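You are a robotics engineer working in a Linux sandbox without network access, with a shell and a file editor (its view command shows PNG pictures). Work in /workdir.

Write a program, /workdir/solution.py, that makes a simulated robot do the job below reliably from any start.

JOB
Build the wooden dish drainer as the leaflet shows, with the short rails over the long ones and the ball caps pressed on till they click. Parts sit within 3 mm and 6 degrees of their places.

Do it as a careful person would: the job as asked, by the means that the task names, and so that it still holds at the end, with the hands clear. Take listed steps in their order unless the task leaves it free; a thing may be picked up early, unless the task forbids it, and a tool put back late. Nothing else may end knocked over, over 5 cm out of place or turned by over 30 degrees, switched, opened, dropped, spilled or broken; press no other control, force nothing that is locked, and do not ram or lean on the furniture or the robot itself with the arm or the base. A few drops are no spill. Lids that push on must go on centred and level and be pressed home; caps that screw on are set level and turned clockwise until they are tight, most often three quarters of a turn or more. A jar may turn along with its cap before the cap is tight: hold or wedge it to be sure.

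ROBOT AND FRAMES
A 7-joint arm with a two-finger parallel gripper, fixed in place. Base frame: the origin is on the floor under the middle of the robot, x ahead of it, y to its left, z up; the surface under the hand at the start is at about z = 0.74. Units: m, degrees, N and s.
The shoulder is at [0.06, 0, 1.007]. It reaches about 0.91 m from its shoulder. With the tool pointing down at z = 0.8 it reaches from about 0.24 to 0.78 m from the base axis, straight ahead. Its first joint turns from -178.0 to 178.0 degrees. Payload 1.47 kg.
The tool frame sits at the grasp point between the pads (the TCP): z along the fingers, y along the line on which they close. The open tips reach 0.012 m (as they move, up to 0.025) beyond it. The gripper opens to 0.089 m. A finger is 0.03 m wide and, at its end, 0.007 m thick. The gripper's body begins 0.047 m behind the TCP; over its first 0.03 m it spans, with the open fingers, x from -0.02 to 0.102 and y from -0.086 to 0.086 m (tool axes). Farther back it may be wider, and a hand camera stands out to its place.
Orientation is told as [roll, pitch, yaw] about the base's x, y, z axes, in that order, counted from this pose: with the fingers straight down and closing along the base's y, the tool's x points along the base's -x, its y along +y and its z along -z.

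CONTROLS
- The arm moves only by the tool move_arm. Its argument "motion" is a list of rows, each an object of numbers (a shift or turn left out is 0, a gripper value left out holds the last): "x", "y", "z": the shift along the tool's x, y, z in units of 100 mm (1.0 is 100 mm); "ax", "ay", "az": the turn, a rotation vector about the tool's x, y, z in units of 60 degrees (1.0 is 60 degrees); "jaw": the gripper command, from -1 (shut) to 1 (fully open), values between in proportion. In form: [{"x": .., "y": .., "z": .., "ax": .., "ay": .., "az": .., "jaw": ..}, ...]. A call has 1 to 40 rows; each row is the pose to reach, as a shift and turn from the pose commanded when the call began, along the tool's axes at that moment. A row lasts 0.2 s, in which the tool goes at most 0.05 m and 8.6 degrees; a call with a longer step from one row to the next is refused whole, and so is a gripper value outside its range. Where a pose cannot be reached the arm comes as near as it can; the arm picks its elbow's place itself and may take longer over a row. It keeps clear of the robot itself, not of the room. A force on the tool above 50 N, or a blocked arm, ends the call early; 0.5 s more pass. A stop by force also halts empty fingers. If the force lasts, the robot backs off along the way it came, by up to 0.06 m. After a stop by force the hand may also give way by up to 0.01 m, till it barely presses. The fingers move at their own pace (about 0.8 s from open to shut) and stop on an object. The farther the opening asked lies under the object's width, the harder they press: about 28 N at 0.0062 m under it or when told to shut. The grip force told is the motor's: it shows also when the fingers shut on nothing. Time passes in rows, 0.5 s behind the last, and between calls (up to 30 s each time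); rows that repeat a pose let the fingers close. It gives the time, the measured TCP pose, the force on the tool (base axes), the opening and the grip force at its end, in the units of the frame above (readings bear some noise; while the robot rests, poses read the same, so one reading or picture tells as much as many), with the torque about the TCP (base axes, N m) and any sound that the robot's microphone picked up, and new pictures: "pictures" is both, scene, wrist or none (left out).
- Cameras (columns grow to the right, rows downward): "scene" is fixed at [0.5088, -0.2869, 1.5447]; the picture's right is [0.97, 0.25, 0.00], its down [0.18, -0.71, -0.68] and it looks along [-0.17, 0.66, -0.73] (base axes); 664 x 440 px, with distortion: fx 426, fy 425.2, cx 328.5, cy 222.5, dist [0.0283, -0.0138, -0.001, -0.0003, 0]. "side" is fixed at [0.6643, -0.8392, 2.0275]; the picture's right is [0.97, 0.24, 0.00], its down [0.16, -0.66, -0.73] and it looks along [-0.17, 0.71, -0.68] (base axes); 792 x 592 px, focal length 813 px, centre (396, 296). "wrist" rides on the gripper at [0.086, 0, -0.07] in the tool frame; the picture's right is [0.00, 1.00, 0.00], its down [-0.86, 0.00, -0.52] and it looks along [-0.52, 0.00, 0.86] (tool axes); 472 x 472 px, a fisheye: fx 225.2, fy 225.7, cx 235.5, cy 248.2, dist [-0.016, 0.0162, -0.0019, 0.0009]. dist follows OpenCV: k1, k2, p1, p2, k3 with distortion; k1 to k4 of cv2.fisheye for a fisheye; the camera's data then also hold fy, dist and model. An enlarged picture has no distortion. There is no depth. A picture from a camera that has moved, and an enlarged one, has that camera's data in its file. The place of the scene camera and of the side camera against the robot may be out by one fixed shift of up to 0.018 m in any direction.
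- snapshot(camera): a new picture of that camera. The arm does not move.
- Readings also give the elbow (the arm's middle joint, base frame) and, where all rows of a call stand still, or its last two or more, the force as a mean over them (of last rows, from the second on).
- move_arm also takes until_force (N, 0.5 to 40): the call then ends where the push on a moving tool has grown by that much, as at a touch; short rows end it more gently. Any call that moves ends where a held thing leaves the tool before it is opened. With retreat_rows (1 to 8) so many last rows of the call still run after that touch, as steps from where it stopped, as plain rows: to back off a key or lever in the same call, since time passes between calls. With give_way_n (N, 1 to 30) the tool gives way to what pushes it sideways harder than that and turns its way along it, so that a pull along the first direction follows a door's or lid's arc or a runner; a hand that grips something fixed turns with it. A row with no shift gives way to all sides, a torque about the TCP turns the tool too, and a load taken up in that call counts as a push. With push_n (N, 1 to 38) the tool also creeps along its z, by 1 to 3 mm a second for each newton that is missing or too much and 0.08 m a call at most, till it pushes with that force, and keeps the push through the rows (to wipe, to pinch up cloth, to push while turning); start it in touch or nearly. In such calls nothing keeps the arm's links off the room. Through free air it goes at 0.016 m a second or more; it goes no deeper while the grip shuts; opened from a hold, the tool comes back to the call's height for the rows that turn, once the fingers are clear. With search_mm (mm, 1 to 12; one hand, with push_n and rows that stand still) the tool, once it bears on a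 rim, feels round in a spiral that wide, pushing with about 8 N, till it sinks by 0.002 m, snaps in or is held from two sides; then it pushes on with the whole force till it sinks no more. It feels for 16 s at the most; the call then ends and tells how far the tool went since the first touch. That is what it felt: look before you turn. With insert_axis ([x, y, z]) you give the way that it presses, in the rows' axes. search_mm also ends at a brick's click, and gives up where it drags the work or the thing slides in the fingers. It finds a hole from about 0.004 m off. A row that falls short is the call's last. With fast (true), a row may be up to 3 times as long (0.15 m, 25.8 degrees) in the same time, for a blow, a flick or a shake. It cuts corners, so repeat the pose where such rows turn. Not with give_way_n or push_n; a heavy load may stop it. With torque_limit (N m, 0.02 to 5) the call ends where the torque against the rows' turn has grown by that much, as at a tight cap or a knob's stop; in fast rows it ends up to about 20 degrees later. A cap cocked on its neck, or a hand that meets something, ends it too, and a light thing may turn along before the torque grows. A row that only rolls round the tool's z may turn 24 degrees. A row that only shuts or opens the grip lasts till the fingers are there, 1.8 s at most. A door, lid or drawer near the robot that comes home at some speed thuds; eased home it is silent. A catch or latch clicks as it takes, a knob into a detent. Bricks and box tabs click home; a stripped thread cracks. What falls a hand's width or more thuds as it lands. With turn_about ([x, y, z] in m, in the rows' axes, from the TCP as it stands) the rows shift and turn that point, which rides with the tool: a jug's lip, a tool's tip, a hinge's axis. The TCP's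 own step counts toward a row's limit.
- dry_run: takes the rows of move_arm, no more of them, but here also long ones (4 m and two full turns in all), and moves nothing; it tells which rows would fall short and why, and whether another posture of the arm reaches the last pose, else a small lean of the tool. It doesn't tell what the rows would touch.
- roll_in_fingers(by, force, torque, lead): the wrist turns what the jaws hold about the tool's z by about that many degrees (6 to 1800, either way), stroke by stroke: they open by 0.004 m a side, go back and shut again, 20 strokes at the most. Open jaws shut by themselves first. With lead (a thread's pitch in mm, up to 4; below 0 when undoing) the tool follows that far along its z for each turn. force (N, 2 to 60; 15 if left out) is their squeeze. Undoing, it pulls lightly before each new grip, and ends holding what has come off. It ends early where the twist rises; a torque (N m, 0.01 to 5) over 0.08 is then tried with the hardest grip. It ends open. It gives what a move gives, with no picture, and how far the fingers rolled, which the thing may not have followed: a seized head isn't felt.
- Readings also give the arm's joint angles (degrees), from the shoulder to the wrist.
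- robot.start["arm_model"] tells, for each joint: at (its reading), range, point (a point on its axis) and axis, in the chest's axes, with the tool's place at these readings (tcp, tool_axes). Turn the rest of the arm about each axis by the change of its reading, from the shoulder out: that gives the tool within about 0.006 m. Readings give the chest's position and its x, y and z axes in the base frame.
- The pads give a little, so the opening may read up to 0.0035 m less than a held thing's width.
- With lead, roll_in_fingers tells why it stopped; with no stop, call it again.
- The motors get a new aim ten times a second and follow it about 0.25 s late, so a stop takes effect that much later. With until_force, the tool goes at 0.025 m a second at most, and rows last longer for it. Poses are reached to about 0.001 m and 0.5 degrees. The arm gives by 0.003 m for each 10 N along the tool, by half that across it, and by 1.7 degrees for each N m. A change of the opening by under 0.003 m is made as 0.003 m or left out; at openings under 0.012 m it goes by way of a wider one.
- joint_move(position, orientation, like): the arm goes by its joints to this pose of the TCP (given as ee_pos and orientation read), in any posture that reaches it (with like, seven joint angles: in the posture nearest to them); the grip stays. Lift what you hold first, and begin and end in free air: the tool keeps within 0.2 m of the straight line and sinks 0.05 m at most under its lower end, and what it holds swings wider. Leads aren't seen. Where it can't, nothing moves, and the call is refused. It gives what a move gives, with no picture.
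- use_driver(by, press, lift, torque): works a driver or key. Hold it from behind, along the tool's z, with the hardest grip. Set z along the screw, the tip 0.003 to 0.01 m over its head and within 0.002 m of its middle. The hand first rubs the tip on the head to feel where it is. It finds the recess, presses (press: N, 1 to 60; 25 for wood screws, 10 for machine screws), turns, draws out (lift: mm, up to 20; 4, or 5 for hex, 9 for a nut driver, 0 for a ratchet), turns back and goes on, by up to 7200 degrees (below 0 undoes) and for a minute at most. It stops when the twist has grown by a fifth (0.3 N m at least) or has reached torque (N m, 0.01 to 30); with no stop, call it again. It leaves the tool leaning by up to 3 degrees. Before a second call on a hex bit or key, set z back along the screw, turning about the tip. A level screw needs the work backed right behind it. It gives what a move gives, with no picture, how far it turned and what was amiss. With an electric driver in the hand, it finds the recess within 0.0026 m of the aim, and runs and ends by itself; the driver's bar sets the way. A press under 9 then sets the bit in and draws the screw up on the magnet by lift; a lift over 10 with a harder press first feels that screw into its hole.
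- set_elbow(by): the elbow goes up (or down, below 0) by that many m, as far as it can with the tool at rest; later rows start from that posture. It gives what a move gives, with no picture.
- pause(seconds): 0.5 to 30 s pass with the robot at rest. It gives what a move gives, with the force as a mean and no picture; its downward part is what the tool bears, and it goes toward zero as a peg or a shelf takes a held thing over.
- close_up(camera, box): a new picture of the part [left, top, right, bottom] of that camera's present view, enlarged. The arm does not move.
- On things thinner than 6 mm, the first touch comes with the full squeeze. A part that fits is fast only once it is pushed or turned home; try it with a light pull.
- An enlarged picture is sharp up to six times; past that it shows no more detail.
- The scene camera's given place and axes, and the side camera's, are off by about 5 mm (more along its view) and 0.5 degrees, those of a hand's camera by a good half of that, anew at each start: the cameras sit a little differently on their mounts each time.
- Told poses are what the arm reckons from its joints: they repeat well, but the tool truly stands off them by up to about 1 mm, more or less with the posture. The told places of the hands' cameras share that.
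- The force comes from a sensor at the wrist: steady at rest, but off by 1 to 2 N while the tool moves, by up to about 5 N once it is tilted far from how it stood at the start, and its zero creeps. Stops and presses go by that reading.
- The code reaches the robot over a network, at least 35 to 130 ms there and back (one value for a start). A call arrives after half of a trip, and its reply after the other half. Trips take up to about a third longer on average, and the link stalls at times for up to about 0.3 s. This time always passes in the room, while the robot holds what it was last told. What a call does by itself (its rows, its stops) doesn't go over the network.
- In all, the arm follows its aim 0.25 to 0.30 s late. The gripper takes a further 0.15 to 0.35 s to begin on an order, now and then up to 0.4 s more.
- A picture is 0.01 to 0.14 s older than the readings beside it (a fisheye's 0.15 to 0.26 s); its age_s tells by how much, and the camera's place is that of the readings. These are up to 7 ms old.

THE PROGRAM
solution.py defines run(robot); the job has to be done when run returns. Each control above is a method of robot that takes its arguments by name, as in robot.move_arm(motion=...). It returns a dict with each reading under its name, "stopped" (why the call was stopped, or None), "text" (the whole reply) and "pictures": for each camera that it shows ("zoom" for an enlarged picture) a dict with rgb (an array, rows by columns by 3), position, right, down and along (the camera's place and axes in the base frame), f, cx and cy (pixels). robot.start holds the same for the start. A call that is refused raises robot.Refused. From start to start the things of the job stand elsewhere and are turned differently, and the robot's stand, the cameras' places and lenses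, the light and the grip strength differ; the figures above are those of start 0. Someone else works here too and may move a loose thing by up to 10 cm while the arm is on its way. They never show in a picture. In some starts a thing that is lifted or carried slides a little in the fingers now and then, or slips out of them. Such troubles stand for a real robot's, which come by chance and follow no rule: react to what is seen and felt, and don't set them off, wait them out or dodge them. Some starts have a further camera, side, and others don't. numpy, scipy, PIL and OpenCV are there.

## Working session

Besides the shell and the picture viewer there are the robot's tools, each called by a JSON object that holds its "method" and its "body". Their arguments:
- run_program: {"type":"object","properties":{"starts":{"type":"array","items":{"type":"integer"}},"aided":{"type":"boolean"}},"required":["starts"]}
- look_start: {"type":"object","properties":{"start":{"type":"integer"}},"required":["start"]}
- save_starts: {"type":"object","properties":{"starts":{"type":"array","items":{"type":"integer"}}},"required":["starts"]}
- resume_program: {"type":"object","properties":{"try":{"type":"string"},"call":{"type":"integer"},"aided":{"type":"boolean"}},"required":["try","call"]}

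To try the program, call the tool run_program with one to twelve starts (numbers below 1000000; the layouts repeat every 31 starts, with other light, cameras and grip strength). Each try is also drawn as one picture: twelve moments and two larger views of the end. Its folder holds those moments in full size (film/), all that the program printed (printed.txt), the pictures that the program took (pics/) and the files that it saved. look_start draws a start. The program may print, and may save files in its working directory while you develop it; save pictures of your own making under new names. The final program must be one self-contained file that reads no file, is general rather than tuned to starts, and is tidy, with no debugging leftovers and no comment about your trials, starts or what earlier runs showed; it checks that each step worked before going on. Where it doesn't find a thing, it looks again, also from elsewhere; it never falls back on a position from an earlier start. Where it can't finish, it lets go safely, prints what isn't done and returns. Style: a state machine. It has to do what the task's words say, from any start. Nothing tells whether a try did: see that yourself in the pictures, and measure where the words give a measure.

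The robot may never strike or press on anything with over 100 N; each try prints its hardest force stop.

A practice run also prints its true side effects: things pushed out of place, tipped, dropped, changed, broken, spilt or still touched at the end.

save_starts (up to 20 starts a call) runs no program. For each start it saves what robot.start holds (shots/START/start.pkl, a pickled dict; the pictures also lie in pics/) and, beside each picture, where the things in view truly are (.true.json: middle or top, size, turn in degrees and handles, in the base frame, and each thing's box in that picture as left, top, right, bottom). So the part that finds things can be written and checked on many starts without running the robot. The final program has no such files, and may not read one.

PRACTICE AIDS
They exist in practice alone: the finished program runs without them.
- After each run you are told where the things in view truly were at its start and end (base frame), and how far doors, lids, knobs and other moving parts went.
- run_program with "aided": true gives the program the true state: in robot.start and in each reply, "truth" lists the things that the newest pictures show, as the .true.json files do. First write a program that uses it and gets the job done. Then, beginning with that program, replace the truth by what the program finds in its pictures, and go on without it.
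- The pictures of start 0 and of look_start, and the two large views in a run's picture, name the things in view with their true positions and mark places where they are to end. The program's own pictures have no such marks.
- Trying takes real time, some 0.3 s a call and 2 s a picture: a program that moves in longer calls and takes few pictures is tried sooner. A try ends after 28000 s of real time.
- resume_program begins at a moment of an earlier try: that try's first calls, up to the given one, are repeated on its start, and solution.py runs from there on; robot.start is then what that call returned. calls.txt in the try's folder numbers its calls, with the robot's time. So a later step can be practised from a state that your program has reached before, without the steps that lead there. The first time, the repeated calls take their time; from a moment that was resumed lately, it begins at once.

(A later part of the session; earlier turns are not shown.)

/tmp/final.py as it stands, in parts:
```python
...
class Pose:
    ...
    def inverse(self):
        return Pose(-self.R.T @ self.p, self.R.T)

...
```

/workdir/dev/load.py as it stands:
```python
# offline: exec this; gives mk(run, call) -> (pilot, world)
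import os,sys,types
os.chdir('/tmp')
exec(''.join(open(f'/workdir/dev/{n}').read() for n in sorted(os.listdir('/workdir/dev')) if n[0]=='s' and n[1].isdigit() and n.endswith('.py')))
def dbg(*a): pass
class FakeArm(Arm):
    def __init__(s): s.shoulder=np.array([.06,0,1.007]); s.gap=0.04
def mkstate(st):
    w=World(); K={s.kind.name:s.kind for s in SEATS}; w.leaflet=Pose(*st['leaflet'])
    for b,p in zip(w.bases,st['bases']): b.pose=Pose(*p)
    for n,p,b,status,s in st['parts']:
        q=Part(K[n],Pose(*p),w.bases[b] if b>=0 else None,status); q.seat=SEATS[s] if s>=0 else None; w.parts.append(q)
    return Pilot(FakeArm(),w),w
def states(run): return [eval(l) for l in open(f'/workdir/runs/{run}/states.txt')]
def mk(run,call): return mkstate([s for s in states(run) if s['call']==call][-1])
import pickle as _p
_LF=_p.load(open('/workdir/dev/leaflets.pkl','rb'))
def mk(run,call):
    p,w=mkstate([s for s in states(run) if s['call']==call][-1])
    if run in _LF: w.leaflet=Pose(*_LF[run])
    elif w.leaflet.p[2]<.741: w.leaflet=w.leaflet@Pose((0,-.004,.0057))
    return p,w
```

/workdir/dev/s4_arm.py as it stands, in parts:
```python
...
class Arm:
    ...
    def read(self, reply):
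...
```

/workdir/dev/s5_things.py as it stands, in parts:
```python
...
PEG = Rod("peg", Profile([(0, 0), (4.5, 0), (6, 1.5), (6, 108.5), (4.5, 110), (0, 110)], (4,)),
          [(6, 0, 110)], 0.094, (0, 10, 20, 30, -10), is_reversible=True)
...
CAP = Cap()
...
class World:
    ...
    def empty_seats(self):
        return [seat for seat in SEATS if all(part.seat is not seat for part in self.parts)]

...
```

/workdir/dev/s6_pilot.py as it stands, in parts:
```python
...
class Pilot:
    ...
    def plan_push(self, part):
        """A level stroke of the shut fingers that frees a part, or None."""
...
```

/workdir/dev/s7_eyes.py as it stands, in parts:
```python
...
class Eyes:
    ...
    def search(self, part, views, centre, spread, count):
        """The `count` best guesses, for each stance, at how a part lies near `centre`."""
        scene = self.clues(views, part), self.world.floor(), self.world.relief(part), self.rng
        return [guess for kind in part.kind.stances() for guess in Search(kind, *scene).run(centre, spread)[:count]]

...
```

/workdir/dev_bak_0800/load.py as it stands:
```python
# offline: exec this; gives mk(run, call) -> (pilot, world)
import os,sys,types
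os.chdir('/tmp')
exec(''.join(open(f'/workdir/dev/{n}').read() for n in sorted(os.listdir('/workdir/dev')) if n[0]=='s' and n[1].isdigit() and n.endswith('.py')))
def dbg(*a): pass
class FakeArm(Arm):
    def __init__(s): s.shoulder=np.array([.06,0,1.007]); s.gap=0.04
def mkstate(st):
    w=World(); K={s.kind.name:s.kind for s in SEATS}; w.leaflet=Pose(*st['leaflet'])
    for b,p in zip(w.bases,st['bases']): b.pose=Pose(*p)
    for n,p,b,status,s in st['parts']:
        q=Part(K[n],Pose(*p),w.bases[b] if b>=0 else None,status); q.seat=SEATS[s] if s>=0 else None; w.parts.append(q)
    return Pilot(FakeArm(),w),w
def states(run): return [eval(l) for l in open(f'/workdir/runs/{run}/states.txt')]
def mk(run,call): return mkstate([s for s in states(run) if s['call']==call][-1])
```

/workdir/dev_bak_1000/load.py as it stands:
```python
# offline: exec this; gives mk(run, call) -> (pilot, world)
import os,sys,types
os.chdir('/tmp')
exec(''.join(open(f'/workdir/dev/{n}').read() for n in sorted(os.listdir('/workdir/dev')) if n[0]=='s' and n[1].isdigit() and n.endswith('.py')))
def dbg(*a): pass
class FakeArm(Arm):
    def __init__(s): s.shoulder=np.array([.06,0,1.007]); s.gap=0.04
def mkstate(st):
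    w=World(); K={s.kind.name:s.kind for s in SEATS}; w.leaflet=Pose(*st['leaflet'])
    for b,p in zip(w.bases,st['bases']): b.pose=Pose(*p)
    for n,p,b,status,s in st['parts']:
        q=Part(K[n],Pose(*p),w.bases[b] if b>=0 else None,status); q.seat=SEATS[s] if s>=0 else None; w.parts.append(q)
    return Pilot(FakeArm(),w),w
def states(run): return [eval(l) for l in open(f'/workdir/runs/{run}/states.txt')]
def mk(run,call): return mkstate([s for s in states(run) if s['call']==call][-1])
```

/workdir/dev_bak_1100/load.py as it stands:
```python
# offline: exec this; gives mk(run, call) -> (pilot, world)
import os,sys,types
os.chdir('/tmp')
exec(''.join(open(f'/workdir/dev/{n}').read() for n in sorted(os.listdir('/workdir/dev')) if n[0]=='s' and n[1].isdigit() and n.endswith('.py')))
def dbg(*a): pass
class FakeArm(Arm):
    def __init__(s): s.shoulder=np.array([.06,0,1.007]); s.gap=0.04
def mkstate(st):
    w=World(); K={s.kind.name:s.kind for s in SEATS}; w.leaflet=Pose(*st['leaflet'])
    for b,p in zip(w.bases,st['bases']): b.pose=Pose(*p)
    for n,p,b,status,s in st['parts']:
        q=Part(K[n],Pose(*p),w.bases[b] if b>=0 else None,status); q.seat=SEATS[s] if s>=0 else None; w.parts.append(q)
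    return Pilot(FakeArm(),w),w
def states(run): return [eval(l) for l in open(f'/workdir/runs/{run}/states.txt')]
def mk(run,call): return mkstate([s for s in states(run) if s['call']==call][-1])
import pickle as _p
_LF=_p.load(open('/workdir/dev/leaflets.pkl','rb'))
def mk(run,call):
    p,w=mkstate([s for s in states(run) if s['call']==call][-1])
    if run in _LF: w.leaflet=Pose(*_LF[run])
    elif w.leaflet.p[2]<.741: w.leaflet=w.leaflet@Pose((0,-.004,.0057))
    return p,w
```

```bash
cd /workdir; cat dev/s7_eyes.py
```

```text
# ---------------------------------------------------------------- searching for loose parts

class Clues:
    """What a view shows that the known things do not explain: edge directions and green."""

    CHANNELS = np.array([[0.33, 2, -1], [0.33, 0, 2], [0.33, -2, -1]], np.float32)

    def __init__(self, view, low_solids, decoys):
        self.view = view
        smooth = cv2.GaussianBlur(view.rgb, (0, 0), 0.8)
        dy, dx = np.gradient(np.log(smooth + 12) @ self.CHANNELS, axis=(0, 1))
        xx, yy, xy = (np.sum(product, -1) for product in (dx * dx, dy * dy, dx * dy))
        scale = xx + yy + 0.01 ** 2 + cv2.GaussianBlur(np.minimum(xx + yy, 0.05 ** 2), (0, 0), 4)

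        red, green, blue = np.moveaxis(smooth, -1, 0)
        self.green = np.clip(((green - np.maximum(red, blue)) / (green + 20) - 0.02) / 0.1, 0, 1)
        self.green[self._cover(decoys) > 0] = np.nan

        covered = self._cover(view.screens[len(low_solids):])
        wires = np.vstack([box.wires(150) for box in low_solids])
        wires = wires[view.inside(view.project(wires)) & ~view.hidden(wires)]
        for pixel, size in zip(view.project(wires), view.pixel_size(wires)):
            cv2.circle(covered, pixel.round().astype(int).tolist(), min(3, 1 + round(0.001 / size)), 1, -1)
        self.field = np.dstack([xx - yy, 2 * xy]) * ((1 - covered) / scale)[..., None]

    def _cover(self, boxes):
        """The pixels that show any of some boxes."""
        view = self.view
        pixels = np.stack(np.meshgrid(np.arange(0, view.width, 2), np.arange(0, view.height, 2)), -1) + 0.5
        ground = view.on_plane(pixels, TABLE)
        covered = np.any([box.hides(view.eye, ground) for box in boxes], 0)
        return cv2.dilate(covered.astype(np.uint8).repeat(2, 0).repeat(2, 1), np.ones((3, 3)))

    def edge_match(self, points, tangents, blur):
        """From -1 to 1: how well the picture shows edges along `tangents` at `points`, give or take `blur` pixels."""
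        field = cv2.GaussianBlur(self.field, (0, 0), blur) * np.hypot(1, blur / 1.5)
        field /= np.maximum(1, np.linalg.norm(field, axis=-1, keepdims=True))
        pixels = self.view.project(points)
        dx, dy = np.moveaxis(unit(self.view.project(points + 0.002 * tangents) - pixels), -1, 0)
        found = np.nan_to_num(self.view.lookup(pixels, field.astype(np.float32)))
        return found[..., 0] * (dy * dy - dx * dx) - found[..., 1] * 2 * dx * dy

    def greenness(self, points):
        return self.view.lookup(self.view.project(points), self.green)


class Guess(namedtuple("Guess", "merit kind pose")):
    """One way in which a part may stand or lie."""

    @property
    def middle(self):
        return self.pose(self.kind.middle)


class Search:
    """Finds a part in whatever way it stands or lies, by scoring many placements and refining the best."""

    STAGES = ((1.0, 400), (1.0, 200), (0.75, 100), (0.5, 50), (0.35, 30), (0.2, 20), (0.1, 12))
    BLANK = 0.25

    def __init__(self, kind, clues, floor, tops, rng):
        self.kind, self.clues, self.floor, self.tops, self.rng = kind, clues, floor, tops, rng

    def score(self, middles, axes, blur):
        total = 0
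        for clue in self.clues:
            points, tangents, weights = self.kind.outline(middles, axes, clue.view.eye)
            match = clue.edge_match(points, tangents, blur / clue.view.pixel_size(middles.mean(0)))
            total += self.BLANK + np.sum(weights * np.where(weights < 0, match.clip(0), match - self.BLANK), 1)
            inside = middles[:, None] + np.linspace(-0.35, 0.35, 4)[:, None] * self.kind.length * axes[:, None]
            total += 0.4 * (np.nan_to_num(clue.greenness(inside)).mean(1) - 0.5) * self.kind.is_green
        afloat = middles[:, 2] - self.kind.resting_height(self.tops, middles, axes)
        return total / len(self.clues) - 5 * np.clip(afloat - 0.005, 0, 1)

    def run(self, centre, spread):
        """The best guesses within about `spread` of `centre`, best first."""
        kind, rng = self.kind, self.rng
        blur, count = (0.0008, 12000) if kind is CAP else (0.002, 60000)
        middles = centre + rng.normal(size=(count, 3)) * spread * rng.uniform(0.05, 1.3, (count, 1))
        axes = kind.likely_axes(rng, count)
        if kind is not CAP:
            middles[:, 2] = np.where(rng.random(count) < 0.85, kind.resting_height(self.floor, middles, axes),
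                                     kind.resting_height(self.tops, middles, axes))
        for fineness, keep in self.STAGES:
            scores = self.score(middles, axes, blur * fineness)
            order = np.argsort(0.02 * np.linalg.norm((middles - centre)[:, :2], axis=1) / max(spread, 0.03) - scores)
            cells = np.round(np.column_stack([middles[order, :2] / 0.012, axes[order] * 4])).astype(int)
            kept = order[np.sort(np.unique(cells, axis=0, return_index=True)[1])[:keep]]
            found = [Guess(scores[i], kind, kind.pose_at(middles[i], axes[i])) for i in kept[:12]]
            middles, axes = self._scatter(middles[kept], axes[kept], blur * fineness)
        return sorted(found, key=lambda guess: -guess.merit)

    def _scatter(self, middles, axes, blur):
        """Copies of placements, all but the first of each shaken a little."""
        kind, rng, copies = self.kind, self.rng, 6000 // len(middles)
        middles, axes = np.repeat(middles, copies, 0), np.repeat(axes, copies, 0)
        shake = rng.random((len(middles), 1)) * blur
        shake[::copies] = 0
        slide = axes * rng.normal(size=shake.shape) * kind.length * 45
        middles = middles + shake * (1.5 * rng.normal(size=middles.shape) + slide)
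        axes = unit(axes + shake * rng.normal(size=axes.shape) * 3 / kind.length)
        axes[(rng.random(len(axes)) < 0.1) & (shake[:, 0] > 0)] *= -1
        if kind is not CAP:
            middles[:, 2] = np.maximum(middles[:, 2], kind.resting_height(self.floor, middles, axes) - 0.002)
        return middles, axes


def find_balls(clues, points):
    """Those of some points that are the middles of green balls, clearest first."""
    points = points[np.any([np.nan_to_num(clue.greenness(points)) > 0.4 for clue in clues], 0)]
    total, weight, found = np.zeros(len(points)), 0.0, []
    for clue in clues if len(points) else ():
        sight = unit(points - clue.view.eye)
        across = unit(np.cross(sight, X))
        ring = level(np.arange(0, 360, 36.0))[:, :2] @ np.stack([across, np.cross(sight, across)], 1)
        inner, outer = (clue.greenness(points[:, None] + radius * ring) for radius in (0.0095, 0.018))
        inner[clue.view.hidden(points[:, None] + 0.0095 * (ring - sight[:, None]))] = np.nan
        trust = np.isfinite(inner).mean(1) ** 2 * np.minimum(1, 0.0025 / clue.view.pixel_size(points)) ** 2
        inner = np.nansum(inner, 1) / np.isfinite(inner).sum(1).clip(1)
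        total, weight = total + trust * (inner - np.nan_to_num(outer).mean(1)), weight + trust
    scores = total / (weight + 0.25)
    for i in np.argsort(-scores):
        if scores[i] > 0.4 and all(np.linalg.norm(points[i] - other) > 0.023 for other in found):
            found.append(points[i])
            dbg('ball', points[i], scores[i])
    return found


# ---------------------------------------------------------------- looking

class Eyes:
    """Takes pictures with the wrist camera and measures things in them."""

    def __init__(self, robot, arm, world, pilot):
        self.robot, self.arm, self.world, self.pilot = robot, arm, world, pilot
        self.fix = np.zeros(6)
        self.mount = arm.pose.inverse() @ View(robot.start["pictures"]["wrist"], self.fix).told
        self.rng = pilot.rng

    def screen(self, views, *sought):
        """Tells views what stands in their way, leaving out the parts that are being looked for."""
        solids = self.world.solids(self.pilot.load, *sought)
        for view in views:
            view.screens = solids + (view.hand if self.pilot.load in sought else view.hand + view.load)
        return views

    @staticmethod
    def unscreen(views):
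        """Makes views forget what stands on the table."""
        for view in views:
            view.screens = view.hand + view.load
        return views

    def _view(self, picture):
        view = View(picture, self.fix)
        boxes = [box.moved(self.arm.pose) for box in self.pilot.carried_boxes()]
        count = len(hand_boxes(0.0))
        view.hand, view.load = boxes[:count], boxes[count:]
        return self.screen([view])[0]

    def wide(self):
        return self._view(self.robot.snapshot(camera="wrist")["pictures"]["wrist"])

    def close(self, wide, points, margin):
        """An enlarged picture of the part of a wide view that shows some points."""
        pixels = wide.project(points)
        low, high = pixels.min(0), pixels.max(0)
        half = np.clip((high - low).max() / 2 + margin / wide.pixel_size(np.mean(points, 0)), 40, 115)
        middle = np.clip((low + high) / 2, half + 1, wide.width - half - 1)
        box = [float(value) for value in (*(middle - half), *(middle + half))]
        return self._view(self.robot.close_up(camera="wrist", box=box)["pictures"]["zoom"])

    def look(self, margin, *groups):
        """A wide view, and a close one of each group of points."""
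        wide = self.wide()
        return [wide] + [self.close(wide, np.array(points), margin) for points in groups]

    def aimed_at(self, target, twist, lean, distance, above=0.0, aside=0.0):
        """The tool pose that shows a target from a distance, some degrees above and beside the picture's middle."""
        axes = tool_axes(bearing(target - self.arm.shoulder) + twist, lean)
        return Pose(target - axes @ self.mount(distance * turn(X, above) @ turn(Y, aside) @ Z), axes)

    def vantage(self, target, earlier, distance, sought):
        """A pose with a clear sight of a target, from a side unlike those of `earlier` views; or else one high up."""
        pilot = self.pilot
        cloud, relief = skin(pilot.carried_boxes() + hand_boxes(FULL_GAP)), self.world.relief(pilot.load)
        screens = [box for box in self.world.solids(pilot.load, sought) if 0.002 < box.distance(target) < 0.2]
        rim = target + 0.012 * np.vstack([np.eye(3), -np.eye(3)[:2]])
        best, choice = np.inf, self.arm.overlook(bearing(target - self.arm.shoulder) + 15 * (len(earlier) % 3 - 1))
        samples = self.rng.uniform([-140, -15, 0, 0, -25], [140, 35, 1, 30, 25], (400, 5))
        for twist, lean, further, above, aside in samples:
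            pose = self.aimed_at(target, twist, lean, distance + 0.15 * further ** 2, above, aside)
            eye = pose(self.mount.p)
            apart = min([angle_between(eye - target, view.eye - target) for view in earlier], default=60)
            cost = (max(0, 60 - apart) ** 2 / 500 + 1.5 * further ** 2 + np.hypot(above, aside) / 40
                    + max(0, 30 - angle_between(eye - target, Z)) / 30 + self.arm.aim.gap_to(pose)[1] / 120)
            if cost < best and self.arm.posture(pose).easy and relief.headroom(pose(cloud)) > pilot.HEADROOM:
                cost += 8 * np.mean(np.any([box.hides(eye, rim) for box in screens], 0))
                if cost < best:
                    best, choice = cost, pose
        return choice

    def circle(self, target, distance, sought=None, closely=False):
        """Wide views of a target from three sides; if `closely`, each is followed by close views of `sought`."""
        views = []
        for _ in range(3):
            self.pilot.travel(self.vantage(target, views, distance, sought), None if self.pilot.load else FULL_GAP)
            wide = self.wide()
            views.append(wide)
            if closely:
                views += [self.close(wide, points, 0.015) for points in self.spot(sought, wide)]
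        return views

    def spot(self, part, wide):
        """The points of a part to enlarge. A ball is first looked up in the wide view, as it may have rolled."""
        balls = self.balls([wide], part.middle, 0.03, part) if part.kind is CAP else []
        if balls:
            part.pose = CAP.pose_at(balls[0], Z)
        return part.ends()

    def calibrate(self, views):
        """Finds how the camera really sits on the hand, from views of the board from several sides."""
        for reach in (0.006, 0.003, 0.0015):
            board, sightings = self.world.board.pose, []
            for view in views:
                _, seen, points = observe_edges(view, place_edges(BOARD_EDGES, board), reach)
                noise = 2000 * np.maximum(view.pixel_size(points[seen]) * 0.3, reach / 8)
                sightings.append((view.told, BOARD_EDGES[seen], unit(points[seen] - view.eye) @ view.pose.R, noise))

            def moved_board(values):
                return board.nudged(np.array([values[6], values[7], 0, 0, 0, values[8]]))

            def errors(values):
                found = [values[:6] / [3, 3, 3, 0.3, 0.3, 0.3]]
                for told, edges, rays, noise in sightings:
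                    camera, placed = told.nudged(values[:6]), place_edges(edges, moved_board(values))
                    found.append(edge_errors(camera.p, rays @ camera.R.T, placed) / noise)
                return np.concatenate(found)

            values = least_squares(errors, np.r_[self.fix, 0, 0, 0], loss="soft_l1").x
            self.fix, self.world.board.pose = values[:6], moved_board(values)
            for view in views:
                view.pose = view.told.nudged(self.fix)

    def find_leaflet(self, views):
        """Where the leaflet stands behind the board. Several depths are tried: a printed line looks like its foot."""
        middle = self.world.board.pose.p
        heading = bearing(middle - self.arm.shoulder)
        rough = search_flat(self.unscreen(views), LEAFLET_EDGES, LEAFLET_FOOT, middle + 0.22 * level(heading), 0.25,
                            heading + np.arange(-150, -29, 3), 0.005, tint=(0, 0, 1))[0][1]
        fits = [Fit(lambda eye: LEAFLET_EDGES, rough @ Pose(depth * Y), views, [6, 6, 0, 0, 0, 2],
                    (0.008, 0.004, 0.002)) for depth in (-0.012, -0.006, 0.0, 0.006)]
        dbg('leaflet', [(fit.support, fit.pose.p.round(4)) for fit in fits])
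        return max(fits, key=lambda fit: fit.support).pose

    def find_base(self, base, views, centre, half, yaws=range(0, 360, 3)):
        """Searches for the board or a tray. Returns the search's score and the fit of the best place."""
        edges = self.world.edges(base)
        score, pose = search_flat(self.unscreen(views), edges, base.top, centre, half, yaws, 0.004)[0]
        fit = Fit(lambda eye: edges, pose, views, [8, 8, 0, 0, 0, 3], (0.008, 0.003, 0.0015))
        dbg('found', base.name, score, fit.share, fit.pose.p, fit.pose.yaw)
        return score, fit

    def track(self, base, views):
        """Brings the pose of the board or a tray up to date. False if the views speak against it being there."""
        views = [view for view in views if np.linalg.norm((view.eye - base.pose.p)[:2]) < 0.33]
        if not views:
            return True
        edges = self.world.edges(base)
        sought = [part for part in self.world.parts if part.base is base and base is not self.world.board]
        fit = Fit(lambda eye: edges, base.pose, self.screen(views, *sought), [1, 1, 0, 0, 0, 0.2], (0.002, 0.001))
        if fit.in_sight < 60:
            return True
        rivals = [Fit(lambda eye: edges, base.pose, views, [8, 8, 0, 0, 0, 3], (0.005, 0.002, 0.001))]
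        if rivals[0].share < 0.33:
            rivals.append(self.find_base(base, views, base.pose.p, 0.13, base.pose.yaw + np.arange(-60, 61, 3))[1])
        for rival in rivals:
            if rival.share > 0.22 and rival.support > max(50, 1.25 * fit.support + 10):
                fit = rival
        dbg(base.name, (base.pose.inverse() @ fit.pose).p * 1000, wrap(fit.pose.yaw - base.pose.yaw), fit.support, fit.share)
        if fit.share > 0.22:
            self.world.move(base, fit.pose)
        return fit.share > 0.22

    def fit_part(self, part, views, spread, reaches, frame=None, start=None):
        return Fit(part.kind.edges, start or part.pose, self.screen(views, part), spread, reaches, frame)

    def is_astray(self, part, views):
        """Whether views speak against a part being in its seat."""
        fit = self.fit_part(part, views, [1, 1, 2, 1, 1, 0], (0.003, 0.0015))
        dbg('final', part.kind.name, fit.change, fit.support, fit.share, dbg_truth(part.kind.name, fit.pose(part.kind.middle)))
        return fit.in_sight > 30 and (fit.share < 0.25 or np.hypot(*fit.change[:2]) > 3 or fit.change[2] > 3)

    def fit_load(self, views):
        """How the load sits in the hand: as it was taken, unless a slide explains the pictures clearly better."""
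        part, tool = self.pilot.load, self.arm.pose
        part.pose = tool @ self.pilot.grip
        stayed = self.fit_part(part, views, [0.5, 0.5, 0.5, 0.3, 0.3, 0.3], (0.0015, 0.0008), tool)
        swing = 0 if part.kind is CAP else 0.45 / part.kind.length
        slides = {(x, 0, z, 0, pitch, 0) for z in (0, 4, 8)
                  for x, pitch in ((0, 0), (4, 0), (-4, 0), (0, swing), (0, -swing))}
        slid = max((self.fit_part(part, views, [2, 0.5, 2, 0.3, swing / 2, 0.3], (0.003, 0.0015, 0.0008), tool,
                                  tool.nudged(np.array(slide)) @ self.pilot.grip) for slide in slides),
                   key=lambda fit: fit.support)
        dbg_fit('stayed', part, views, stayed)
        has_slid = slid.support > 1.15 * stayed.support + 4 and slid.share > 1.15 * stayed.share
        if has_slid:
            dbg_fit('SLID', part, views, slid)
        return slid if has_slid else stayed

    def target(self, seat, views):
        """Where a seat is. The pot's follows the rim of the recess, and a cap's the tip of its pin."""
        pose = self.world.board.pose @ seat.pose
        if seat.kind is POT:
            fit = Fit(lambda eye: RECESS_EDGES, pose, self.screen(views), [2, 2, 0, 0, 0, 0], (0.003, 0.002, 0.001))
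            dbg('recess', fit.change, fit.support, fit.share)
            if fit.share > 0.4:
                pose = fit.pose
        if seat.kind is CAP:
            post = min((part for part in self.world.parts if part.kind is POST),
                       key=lambda part: np.linalg.norm(part.middle - pose.p))
            fit = self.fit_part(post, views, [0.5, 0.5, 0, 1, 1, 0], (0.002, 0.001, 0.0006))
            dbg_fit('pin', post, views, fit)
            if fit.share > 0.25:
                pose = Pose(at_height(fit.pose(POST.height * Z), pose.p[2]), pose.R)
        return pose

    def clues(self, views, *sought):
        low, decoys = self.world.low_solids(), self.world.decoys(*sought)
        return [Clues(view, low, decoys + view.hand) for view in self.screen(views, *sought)]

    def search(self, part, views, centre, spread, count):
        """The `count` best guesses, for each stance, at how a part lies near `centre`."""
        scene = self.clues(views, part), self.world.floor(), self.world.relief(part), self.rng
        return [guess for kind in part.kind.stances() for guess in Search(kind, *scene).run(centre, spread)[:count]]

    def socketed(self, part, views, centre, radius):
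        """Guesses that a part sits in one of the sockets within `radius` of `centre`."""
        kind = part.kind.stances()[0]
        spread, reaches = [0.5, 0.5, 0.3, 0.5, 0.5 if kind.is_round else 0.1, 0], (0.002, 0.001)
        if kind is CAP:
            spread, reaches = [0.7, 0.7, 2, 2, 2, 0], (0.003, 0.001)
        fits = [(Fit(kind.edges, pose, self.screen(views, part), spread, reaches), pose)
                for pose in self.world.sockets(kind, centre, radius)]
        return [Guess(fit.share * (fit.change[2] < 2), kind, pose) for fit, pose in fits]

    def candidates(self, part, views, centre):
        """Guesses at where wide views show a lost part."""
        if part.kind is CAP:
            balls = self.balls(views, centre, 0.4, part)
            return [Guess(-np.linalg.norm(ball - centre), CAP, CAP.pose_at(ball, Z)) for ball in balls]
        spread = [3, 3, 3, 3, 3, 0 if part.kind.is_round else 2]
        return ([Guess(merit + 0.3 * Fit(kind.edges, pose, views, spread, (0.003, 0.0015)).share, kind, pose)
                 for merit, kind, pose in self.search(part, views, centre, 0.07, 12) if merit > 0.3]
                + [guess for guess in self.socketed(part, views, centre, 0.08) if guess.merit > 0.3])

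    def measure(self, part, views):
        """Just how a roughly known part stands or lies, as a guess; None if it is not there."""
        is_cap = part.kind is CAP
        searched = [view for view in self.screen(views, part) if (view.model is None) == is_cap]
        swing = 8 if is_cap else 3
        spread, reaches = [3, 3, 3, swing, swing, 0 if part.kind.is_round else 2], (0.003, 0.0015, 0.001)[is_cap:]
        fits = [(guess, Fit(guess.kind.edges, guess.pose, views, spread, reaches, Pose(guess.middle, guess.pose.R)))
                for guess in self.search(part, searched, part.middle, 0.004 if is_cap else 0.02, 4)]
        (merit, kind, _), fit = max(fits, key=lambda option: option[0].merit + 0.5 * option[1].share)
        dbg('measure', type(kind).__name__, [(round(float(g.merit), 2), round(f.share, 2)) for g, f in fits])
        dbg_fit('study', Part(kind, part.pose), views[1::2] if kind.is_round else views[::3], fit)
        for guess in self.socketed(part, views, part.middle, 0.015):
            dbg('socket', guess.merit)
            if guess.merit > max(0.28, 0.85 * fit.share):
                return guess
        if merit < 0.3 or fit.share < (0.3 if kind.is_round else 0.4):
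            return None
        middle, axis = fit.pose(kind.middle), fit.pose.R @ kind.axis
        axis = -axis if kind.is_reversible and axis[2] < 0 else axis
        is_upright = kind.is_round and angle_between(axis, Z) < (8 if is_cap else 2)
        return Guess(merit, kind, kind.pose_at(middle, Z if is_upright else axis))

    def balls(self, views, centre, half, *sought):
        """The middles of the ball caps within `half` of `centre`: on the ground, on a fitted rail or on a pin."""
        points = ground_grid(centre, half, 0.0, 0.003).reshape(-1, 3)
        points[:, 2] = self.world.floor().ground(points) + CAP.width / 2
        perched = [pose(CAP.middle) for pose in self.world.sockets(CAP, centre, half)]
        for rail in self.world.fitted_rails():
            top = rail.pose(ground_grid(np.zeros(3), rail.kind.length / 2, rail.kind.height, 0.003).reshape(-1, 3))
            top = top[(rail.boxes()[0].distance(top) < 0.001) & np.all(np.abs(top - centre)[:, :2] < half, 1)]
            perched.append(top + CAP.width / 2 * Z)
        return find_balls(self.clues(views, *sought), np.vstack([points] + perched))
```

```bash
cd /workdir; python3 - <<'EOF'
import glob,re,collections
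out=[];runs=0;picks=collections.Counter()
for d in sorted(glob.glob('runs/0[1-5]*')):
    try: L=open(d+'/debug.txt').read().split('\n')
    except: continue
    state=None;prev=None
    for i,l in enumerate(L):
        if l.startswith('== '):
            prev=state; state=l
            if l.startswith('== pick'): picks[' '.join(l.split()[2:4]) if l.split()[2] in('long','short','ball','cutlery') else l.split()[2]]+=1
        if 'left the tool' in l and l.startswith('   !!'):
            m=re.search(r'row (\d+)',l)
            out.append((d[5:],state[3:30],m and m.group(1)))
for o in out: print(o)
print(len(out),picks)
EOF
```

```text
('011_start0', 'pick 400.3 [ 67.5  48.3  23', '5')
('011_start4', 'carry 434.9 [ 37.7  36.6  1', '7')
('013_start0', 'carry peg 180.8 [20.6 25.1 ', '9')
('017_start33', 'carry peg 190.7 [-27.3  23.', '9')
('017_start37', 'carry peg 96.9 [ 21.6  20.2', '11')
('017_start38', 'carry ball cap 763.1 [-27.8', '18')
('018_start63', 'carry peg 381.4 [-14.8  24.', '21')
('018_start63', 'carry peg 536.6 [ 70.4 -12.', '15')
('018_start71', 'carry long rail 535.5 [  70', '8')
('018_start71', 'pick short rail 756.8 [  77', '5')
('024_start94', 'carry peg 127.2 [-24.7   5.', '7')
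('024_start96', 'carry peg 187.8 [ 7.5 41.9 ', '6')
('024_start96', 'pick peg 331.5 [ 47.3  40.5', '5')
('024_start96', 'pick ball cap 789.9 [ 25.1 ', '5')
('024_start98', 'carry ball cap 671.5 [ 17.3', '15')
('025_start103', 'carry long rail 422.3 [ 60.', '5')
('032_start134', 'carry ball cap 481.0 [-15.1', '16')
('033_start126', 'carry long rail 411.4 [40. ', '7')
('033_start126', 'carry short rail 593.4 [ 32', '4')
('033_start126', 'carry ball cap 701.0 [  13.', '7')
('033_start129', 'carry peg 178.4 [ 22.3  46.', '12')
('033_start129', 'carry short rail 573.5 [ 58', '5')
('034_start157', 'pick peg 242.5 [ 24.2  56.6', '6')
('034_start157', 'pick short rail 1242.1 [ 30', '5')
('034_start160', 'pick long rail 760.0 [  74.', '5')
('035_start18', 'pick long rail 505.3 [ 33. ', '5')
('035_start19', 'carry peg 119.1 [-24.2  21.', '14')
('035_start19', 'carry short rail 513.7 [ 20', '6')
('040_start44', 'carry peg 119.2 [-26.3  21.', '9')
('040_start44', 'carry peg 253.6 [  7.5  18.', '15')
('040_start45', 'set_down peg 127.9 [-25.1  ', '15')
('040_start45', 'carry peg 538.9 [-53.8  11.', '8')
('040_start46', 'recover post 505.6 [ 51.6  ', '3')
('040_start47', 'carry post 484.6 [ -5.3  25', '3')
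('040_start49', 'carry post 347.4 [ 39.1  46', '2')
('043_start66', 'pick long rail 520.2 [41.4 ', '5')
('043_start66', 'carry short rail 628.3 [ 45', '6')
('043_start66', 'pick cutlery pot 1211.3 [-2', '5')
('044_start75', 'carry peg 67.4 [-25.5  14.3', '10')
('044_start75', 'carry peg 564.4 [-41.1  20.', '8')
('044_start75', 'pick post 973.1 [ -7.9  29.', '5')
('044_start78', 'carry ball cap 1276.7 [  8.', '8')
('044_start80', 'pick short rail 651.9 [88.4', '5')
('050_start143', 'carry short rail 870.0 [ 18', '4')
('050_start153', 'pick long rail 766.1 [ 20.2', '5')
45 Counter({'peg': 658, 'ball cap': 380, 'post': 379, 'long rail': 216, 'short rail': 186, 'cutlery pot': 68, '72.4': 2, '98.5': 2, '124.5': 2, '352.2': 2, '105.0': 2, '156.7': 2, '47.6': 2, '450.5': 2, '74.3': 2, '46.7': 1, '71.9': 1, '97.9': 1, '123.8': 1, '154.7': 1, '181.3': 1, '213.9': 1, '241.6': 1, '266.5': 1, '298.7': 1, '328.5': 1, '367.6': 1, '400.3': 1, '47.3': 1, '150.7': 1, '182.0': 1, '209.3': 1, '237.3': 1, '262.3': 1, '294.3': 1, '324.3': 1, '379.8': 1, '403.1': 1, '428.5': 1, '49.3': 1, '76.4': 1, '136.9': 1, '164.9': 1, '193.8': 1, '220.3': 1, '256.8': 1, '284.3': 1, '323.2': 1, '351.9': 1, '381.1': 1, '414.7': 1, '439.3': 1, '466.3': 1, '48.0': 1, '74.1': 1, '101.0': 1, '128.5': 1, '184.6': 1, '213.3': 1, '242.5': 1, '274.4': 1, '311.7': 1, '346.9': 1, '374.9': 1, '403.4': 1, '427.8': 1, '73.0': 1, '151.2': 1, '177.9': 1, '205.4': 1, '233.3': 1, '258.8': 1, '289.3': 1, '317.6': 1, '356.1': 1, '388.6': 1, '411.5': 1, '48.1': 1, '73.2': 1, '98.8': 1, '125.3': 1, '152.2': 1, '179.1': 1, '207.0': 1, '237.1': 1, '263.1': 1, '294.0': 1, '331.6': 1, '369.9': 1, '402.1': 1, '425.2': 1, '72.5': 1, '98.6': 1, '128.8': 1, '161.4': 1, '188.0': 1, '215.9': 1, '243.5': 1, '274.9': 1, '311.6': 1, '346.1':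 1, '375.4': 1, '421.9': 1, '448.6': 1, '473.1': 1, '48.6': 1, '74.5': 1, '105.6': 1, '136.4': 1, '169.0': 1, '196.4': 1, '224.4': 1, '253.3': 1, '287.2': 1, '320.8': 1, '356.4': 1, '384.3': 1, '414.6': 1, '443.3': 1, '471.7': 1, '47.2': 1, '129.8': 1, '188.4': 1, '220.9': 1, '248.3': 1, '280.1': 1, '313.3': 1, '346.2': 1, '376.1': 1, '402.6': 1, '425.3': 1, '49.0': 1, '80.3': 1, '106.2': 1, '133.1': 1, '160.2': 1, '187.6': 1, '218.2': 1, '247.1': 1, '276.2': 1, '312.6': 1, '352.5': 1, '386.9': 1, '415.4': 1, '438.7': 1, '474.7': 1, '48.5': 1, '104.9': 1, '130.3': 1, '158.4': 1, '186.5': 1, '217.3': 1, '246.0': 1, '278.1': 1, '316.2': 1, '349.8': 1, '378.7': 1, '406.8': 1, '431.0': 1, '464.8': 1, '47.5': 1, '72.3': 1, '103.6': 1, '128.2': 1, '160.5': 1, '186.9': 1, '214.3': 1, '256.7': 1, '290.5': 1, '320.7': 1, '348.1': 1, '374.3': 1, '407.1': 1, '435.8': 1, '460.8': 1, '48.8': 1, '105.2': 1, '130.7': 1, '162.2': 1, '189.3': 1, '239.3': 1, '267.6': 1, '295.8': 1, '329.9': 1, '364.3': 1, '398.6': 1, '431.5': 1, '455.4': 1, '481.4': 1, '47.9': 1, '77.1': 1, '102.0': 1, '132.7': 1, '160.3': 1, '187.4': 1, '218.3': 1, '246.4': 1, '278.7': 1, '313.5': 1, '404.4': 1, '436.0': 1})
```

```bash
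cd /workdir; python3 - <<'EOF'
import glob,re,numpy as np
for d in sorted(glob.glob('runs/0[1-5]*')):
    try: L=open(d+'/debug.txt').read().split('\n'); st=eval(open(d+'/states.txt').readlines()[-1])
    except: continue
    p,R=map(np.array,st['bases'][0]); state=''
    for i,l in enumerate(L):
        if l.startswith('== '): state=l
        if l.startswith('INJECT ball') or ('left the tool' in l and 'ball cap' in state):
            res='lost';loc=None;n=0
            for m in L[i+1:]:
                if m.startswith('INJECT'): break
                if m.startswith('study ball cap') and loc is None:
                    v=np.array(re.findall(r'-?\d+\.\d*',m)[:3],float); loc=((v-p)@R*1000).round(); res='stuck'
                if m.startswith('PUSH'): n+=1
                if m.startswith('== carry') or m.startswith('== press_cap'): res='ok'; break
            print(d[5:],l[:26],loc,n,res, 'ON BOARD' if loc is not None and abs(loc[0])<150 and abs(loc[1])<120 else '')
EOF
```

```text
017_start38    !! call 422 move_arm st [193. -27.  -8.] 0 ok 
017_start38 SETBACK Setback('stopped i [193. -27.  -8.] 0 ok 
018_start63 INJECT ball cap 17 11 17 c [215. -29. -13.] 0 ok 
018_start71 INJECT ball cap 15 26 33 c [212.  67. -12.] 0 ok 
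018_start71 INJECT ball cap 16 20 30 c [63. 12.  2.] 0 stuck ON BOARD
024_start96    !! call 420 move_arm st [-202. -189.   -8.] 0 ok 
024_start96 SETBACK Setback('stopped i [-202. -189.   -8.] 0 ok 
024_start98    !! call 385 move_arm st [192. -79.  -9.] 0 ok 
024_start98 SETBACK Setback('stopped i [192. -79.  -9.] 0 ok 
032_start134    !! call 301 move_arm st [224.  71. -12.] 0 ok 
032_start134 SETBACK Setback('stopped i [224.  71. -12.] 0 ok 
033_start126    !! call 395 move_arm st None 0 lost 
033_start126 SETBACK Setback('stopped i None 0 lost 
034_start155 INJECT ball cap 17 5 14 ca [267.  -7. -12.] 0 ok 
034_start160 INJECT ball cap 14 20 30 c [-30.  97.  -0.] 0 stuck ON BOARD
034_start162 INJECT ball cap 14 19 27 c [-106.  -43.   17.] 0 stuck ON BOARD
040_start45 INJECT ball cap 14 12 30 c [-40. -71.  20.] 0 stuck ON BOARD
040_start46 INJECT ball cap 14 8 28 ca None 0 lost 
040_start51 INJECT ball cap 14 20 25 c [-34. 103.   1.] 0 stuck ON BOARD
044_start75 INJECT ball cap 15 8 16 ca [127. -74.  66.] 0 ok ON BOARD
044_start76 INJECT ball cap 15 13 22 c [169.  97. -14.] 0 ok 
044_start77 INJECT ball cap 14 8 30 ca [ -45. -144.    0.] 0 ok 
044_start78    !! call 630 move_arm st None 0 lost 
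044_start78 INJECT ball cap 14 11 17 c None 0 lost 
044_start79 INJECT ball cap 15 5 17 ca [ 175. -135.   -1.] 0 ok 
050_start136 INJECT ball cap 14 21 34 c [73. 68. 11.] 0 ok ON BOARD
050_start136 INJECT ball cap 17 17 27 c [163.  48. -24.] 0 ok 
050_start138 INJECT ball cap 14 14 29 c [-50. -60.  -1.] 1 stuck ON BOARD
050_start140 INJECT ball cap 14 8 17 ca [ -84. -232.    0.] 0 ok 
050_start140 INJECT ball cap 15 3 17 ca [ 201. -192.  -13.] 0 ok 
050_start140 INJECT ball cap 16 13 19 c [ -4. -92.  55.] 0 ok ON BOARD
050_start140 INJECT ball cap 17 14 19 c [ 288. -172.   -1.] 0 ok 
050_start143 INJECT ball cap 15 9 15 ca [161. -62.  -8.] 0 ok 
050_start143 INJECT ball cap 16 22 26 c [-117.  -81.   23.] 0 stuck ON BOARD
050_start153 INJECT ball cap 14 18 23 c [-69.  42.  -1.] 0 stuck ON BOARD
```

```bash
cd /workdir; cat > dev/t42.py <<'EOF'
exec(open('/workdir/dev/load.py').read())
import time,sys
from multiprocessing import Pool
def case(run):
    out=[]
    st=states(run)[-1]
    for k in range(0,5):
        p,w=mk(run,st['call'])
        B=w.board.pose
        cap=min([q for q in w.parts if q.kind is CAP and not q.seat],key=lambda q:np.linalg.norm(q.middle-B.p))
        seat=w.empty_seats()[0]
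        pegs=sorted([q for q in w.parts if q.kind is PEG],key=lambda q:np.linalg.norm((q.middle-cap.middle)[:2]))
        for q in pegs[:k]: w.parts.remove(q)
        plan=p.plan(cap,B@seat.pose)
        s=None if plan.hold else p.plan_push(cap)
        out.append(f"{run} {(B.inverse()(cap.middle)*1000).round()} tilt {cap.tilt:.0f} k={k} plan {plan.cost:.0f} rest {plan.rest is not None} push {s and ((s.shift@B.R*1000).round(),s.is_on_top)}")
        if plan.hold: break
    return '\n'.join(out)
with Pool(4) as P:
    for o in P.map(case,['034_start160','034_start162','040_start45','040_start51','050_start138','050_start143','050_start153']): print(o)
EOF
nproc; time python3 dev/t42.py
```

```text
2
034_start160 [-31.  94.  12.] tilt 86 k=0 plan inf rest False push None
034_start160 [-31.  94.  12.] tilt 86 k=1 plan inf rest False push None
034_start160 [-31.  94.  12.] tilt 86 k=2 plan inf rest False push (array([-0., 12.,  0.]), False)
034_start160 [-31.  94.  12.] tilt 86 k=3 plan inf rest False push (array([-0., 12.,  0.]), False)
034_start160 [-31.  94.  12.] tilt 86 k=4 plan inf rest False push (array([-0., 12.,  0.]), False)
034_start162 [-106.  -31.   12.] tilt 105 k=0 plan inf rest False push None
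034_start162 [-106.  -31.   12.] tilt 105 k=1 plan inf rest False push (array([-20.,   1.,   0.]), False)
034_start162 [-106.  -31.   12.] tilt 105 k=2 plan inf rest False push (array([ -0., -20.,   0.]), False)
034_start162 [-106.  -31.   12.] tilt 105 k=3 plan 101 rest True push None
040_start45 [228. -89.  13.] tilt 109 k=0 plan 41 rest True push None
040_start51 [-30. 100.  13.] tilt 16 k=0 plan inf rest False push None
040_start51 [-30. 100.  13.] tilt 16 k=1 plan inf rest False push None
040_start51 [-30. 100.  13.] tilt 16 k=2 plan inf rest False push None
040_start51 [-30. 100.  13.] tilt 16 k=3 plan inf rest False push None
040_start51 [-30. 100.  13.] tilt 16 k=4 plan inf rest False push None
050_start138 [-71. -56.  12.] tilt 0 k=0 plan inf rest False push None
050_start138 [-71. -56.  12.] tilt 0 k=1 plan inf rest False push (array([ 0., 12.,  0.]), True)
050_start138 [-71. -56.  12.] tilt 0 k=2 plan 76 rest True push None
050_start143 [-121.  -82.   11.] tilt 151 k=0 plan inf rest False push None
050_start143 [-121.  -82.   11.] tilt 151 k=1 plan inf rest False push None
050_start143 [-121.  -82.   11.] tilt 151 k=2 plan inf rest False push None
050_start143 [-121.  -82.   11.] tilt 151 k=3 plan inf rest False push None
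050_start143 [-121.  -82.   11.] tilt 151 k=4 plan inf rest False push None
050_start153 [-69.  42.  12.] tilt 0 k=0 plan inf rest False push None
050_start153 [-69.  42.  12.] tilt 0 k=1 plan 20 rest True push None
real	6m43.009s
user	12m43.095s
sys	0m12.308s
```

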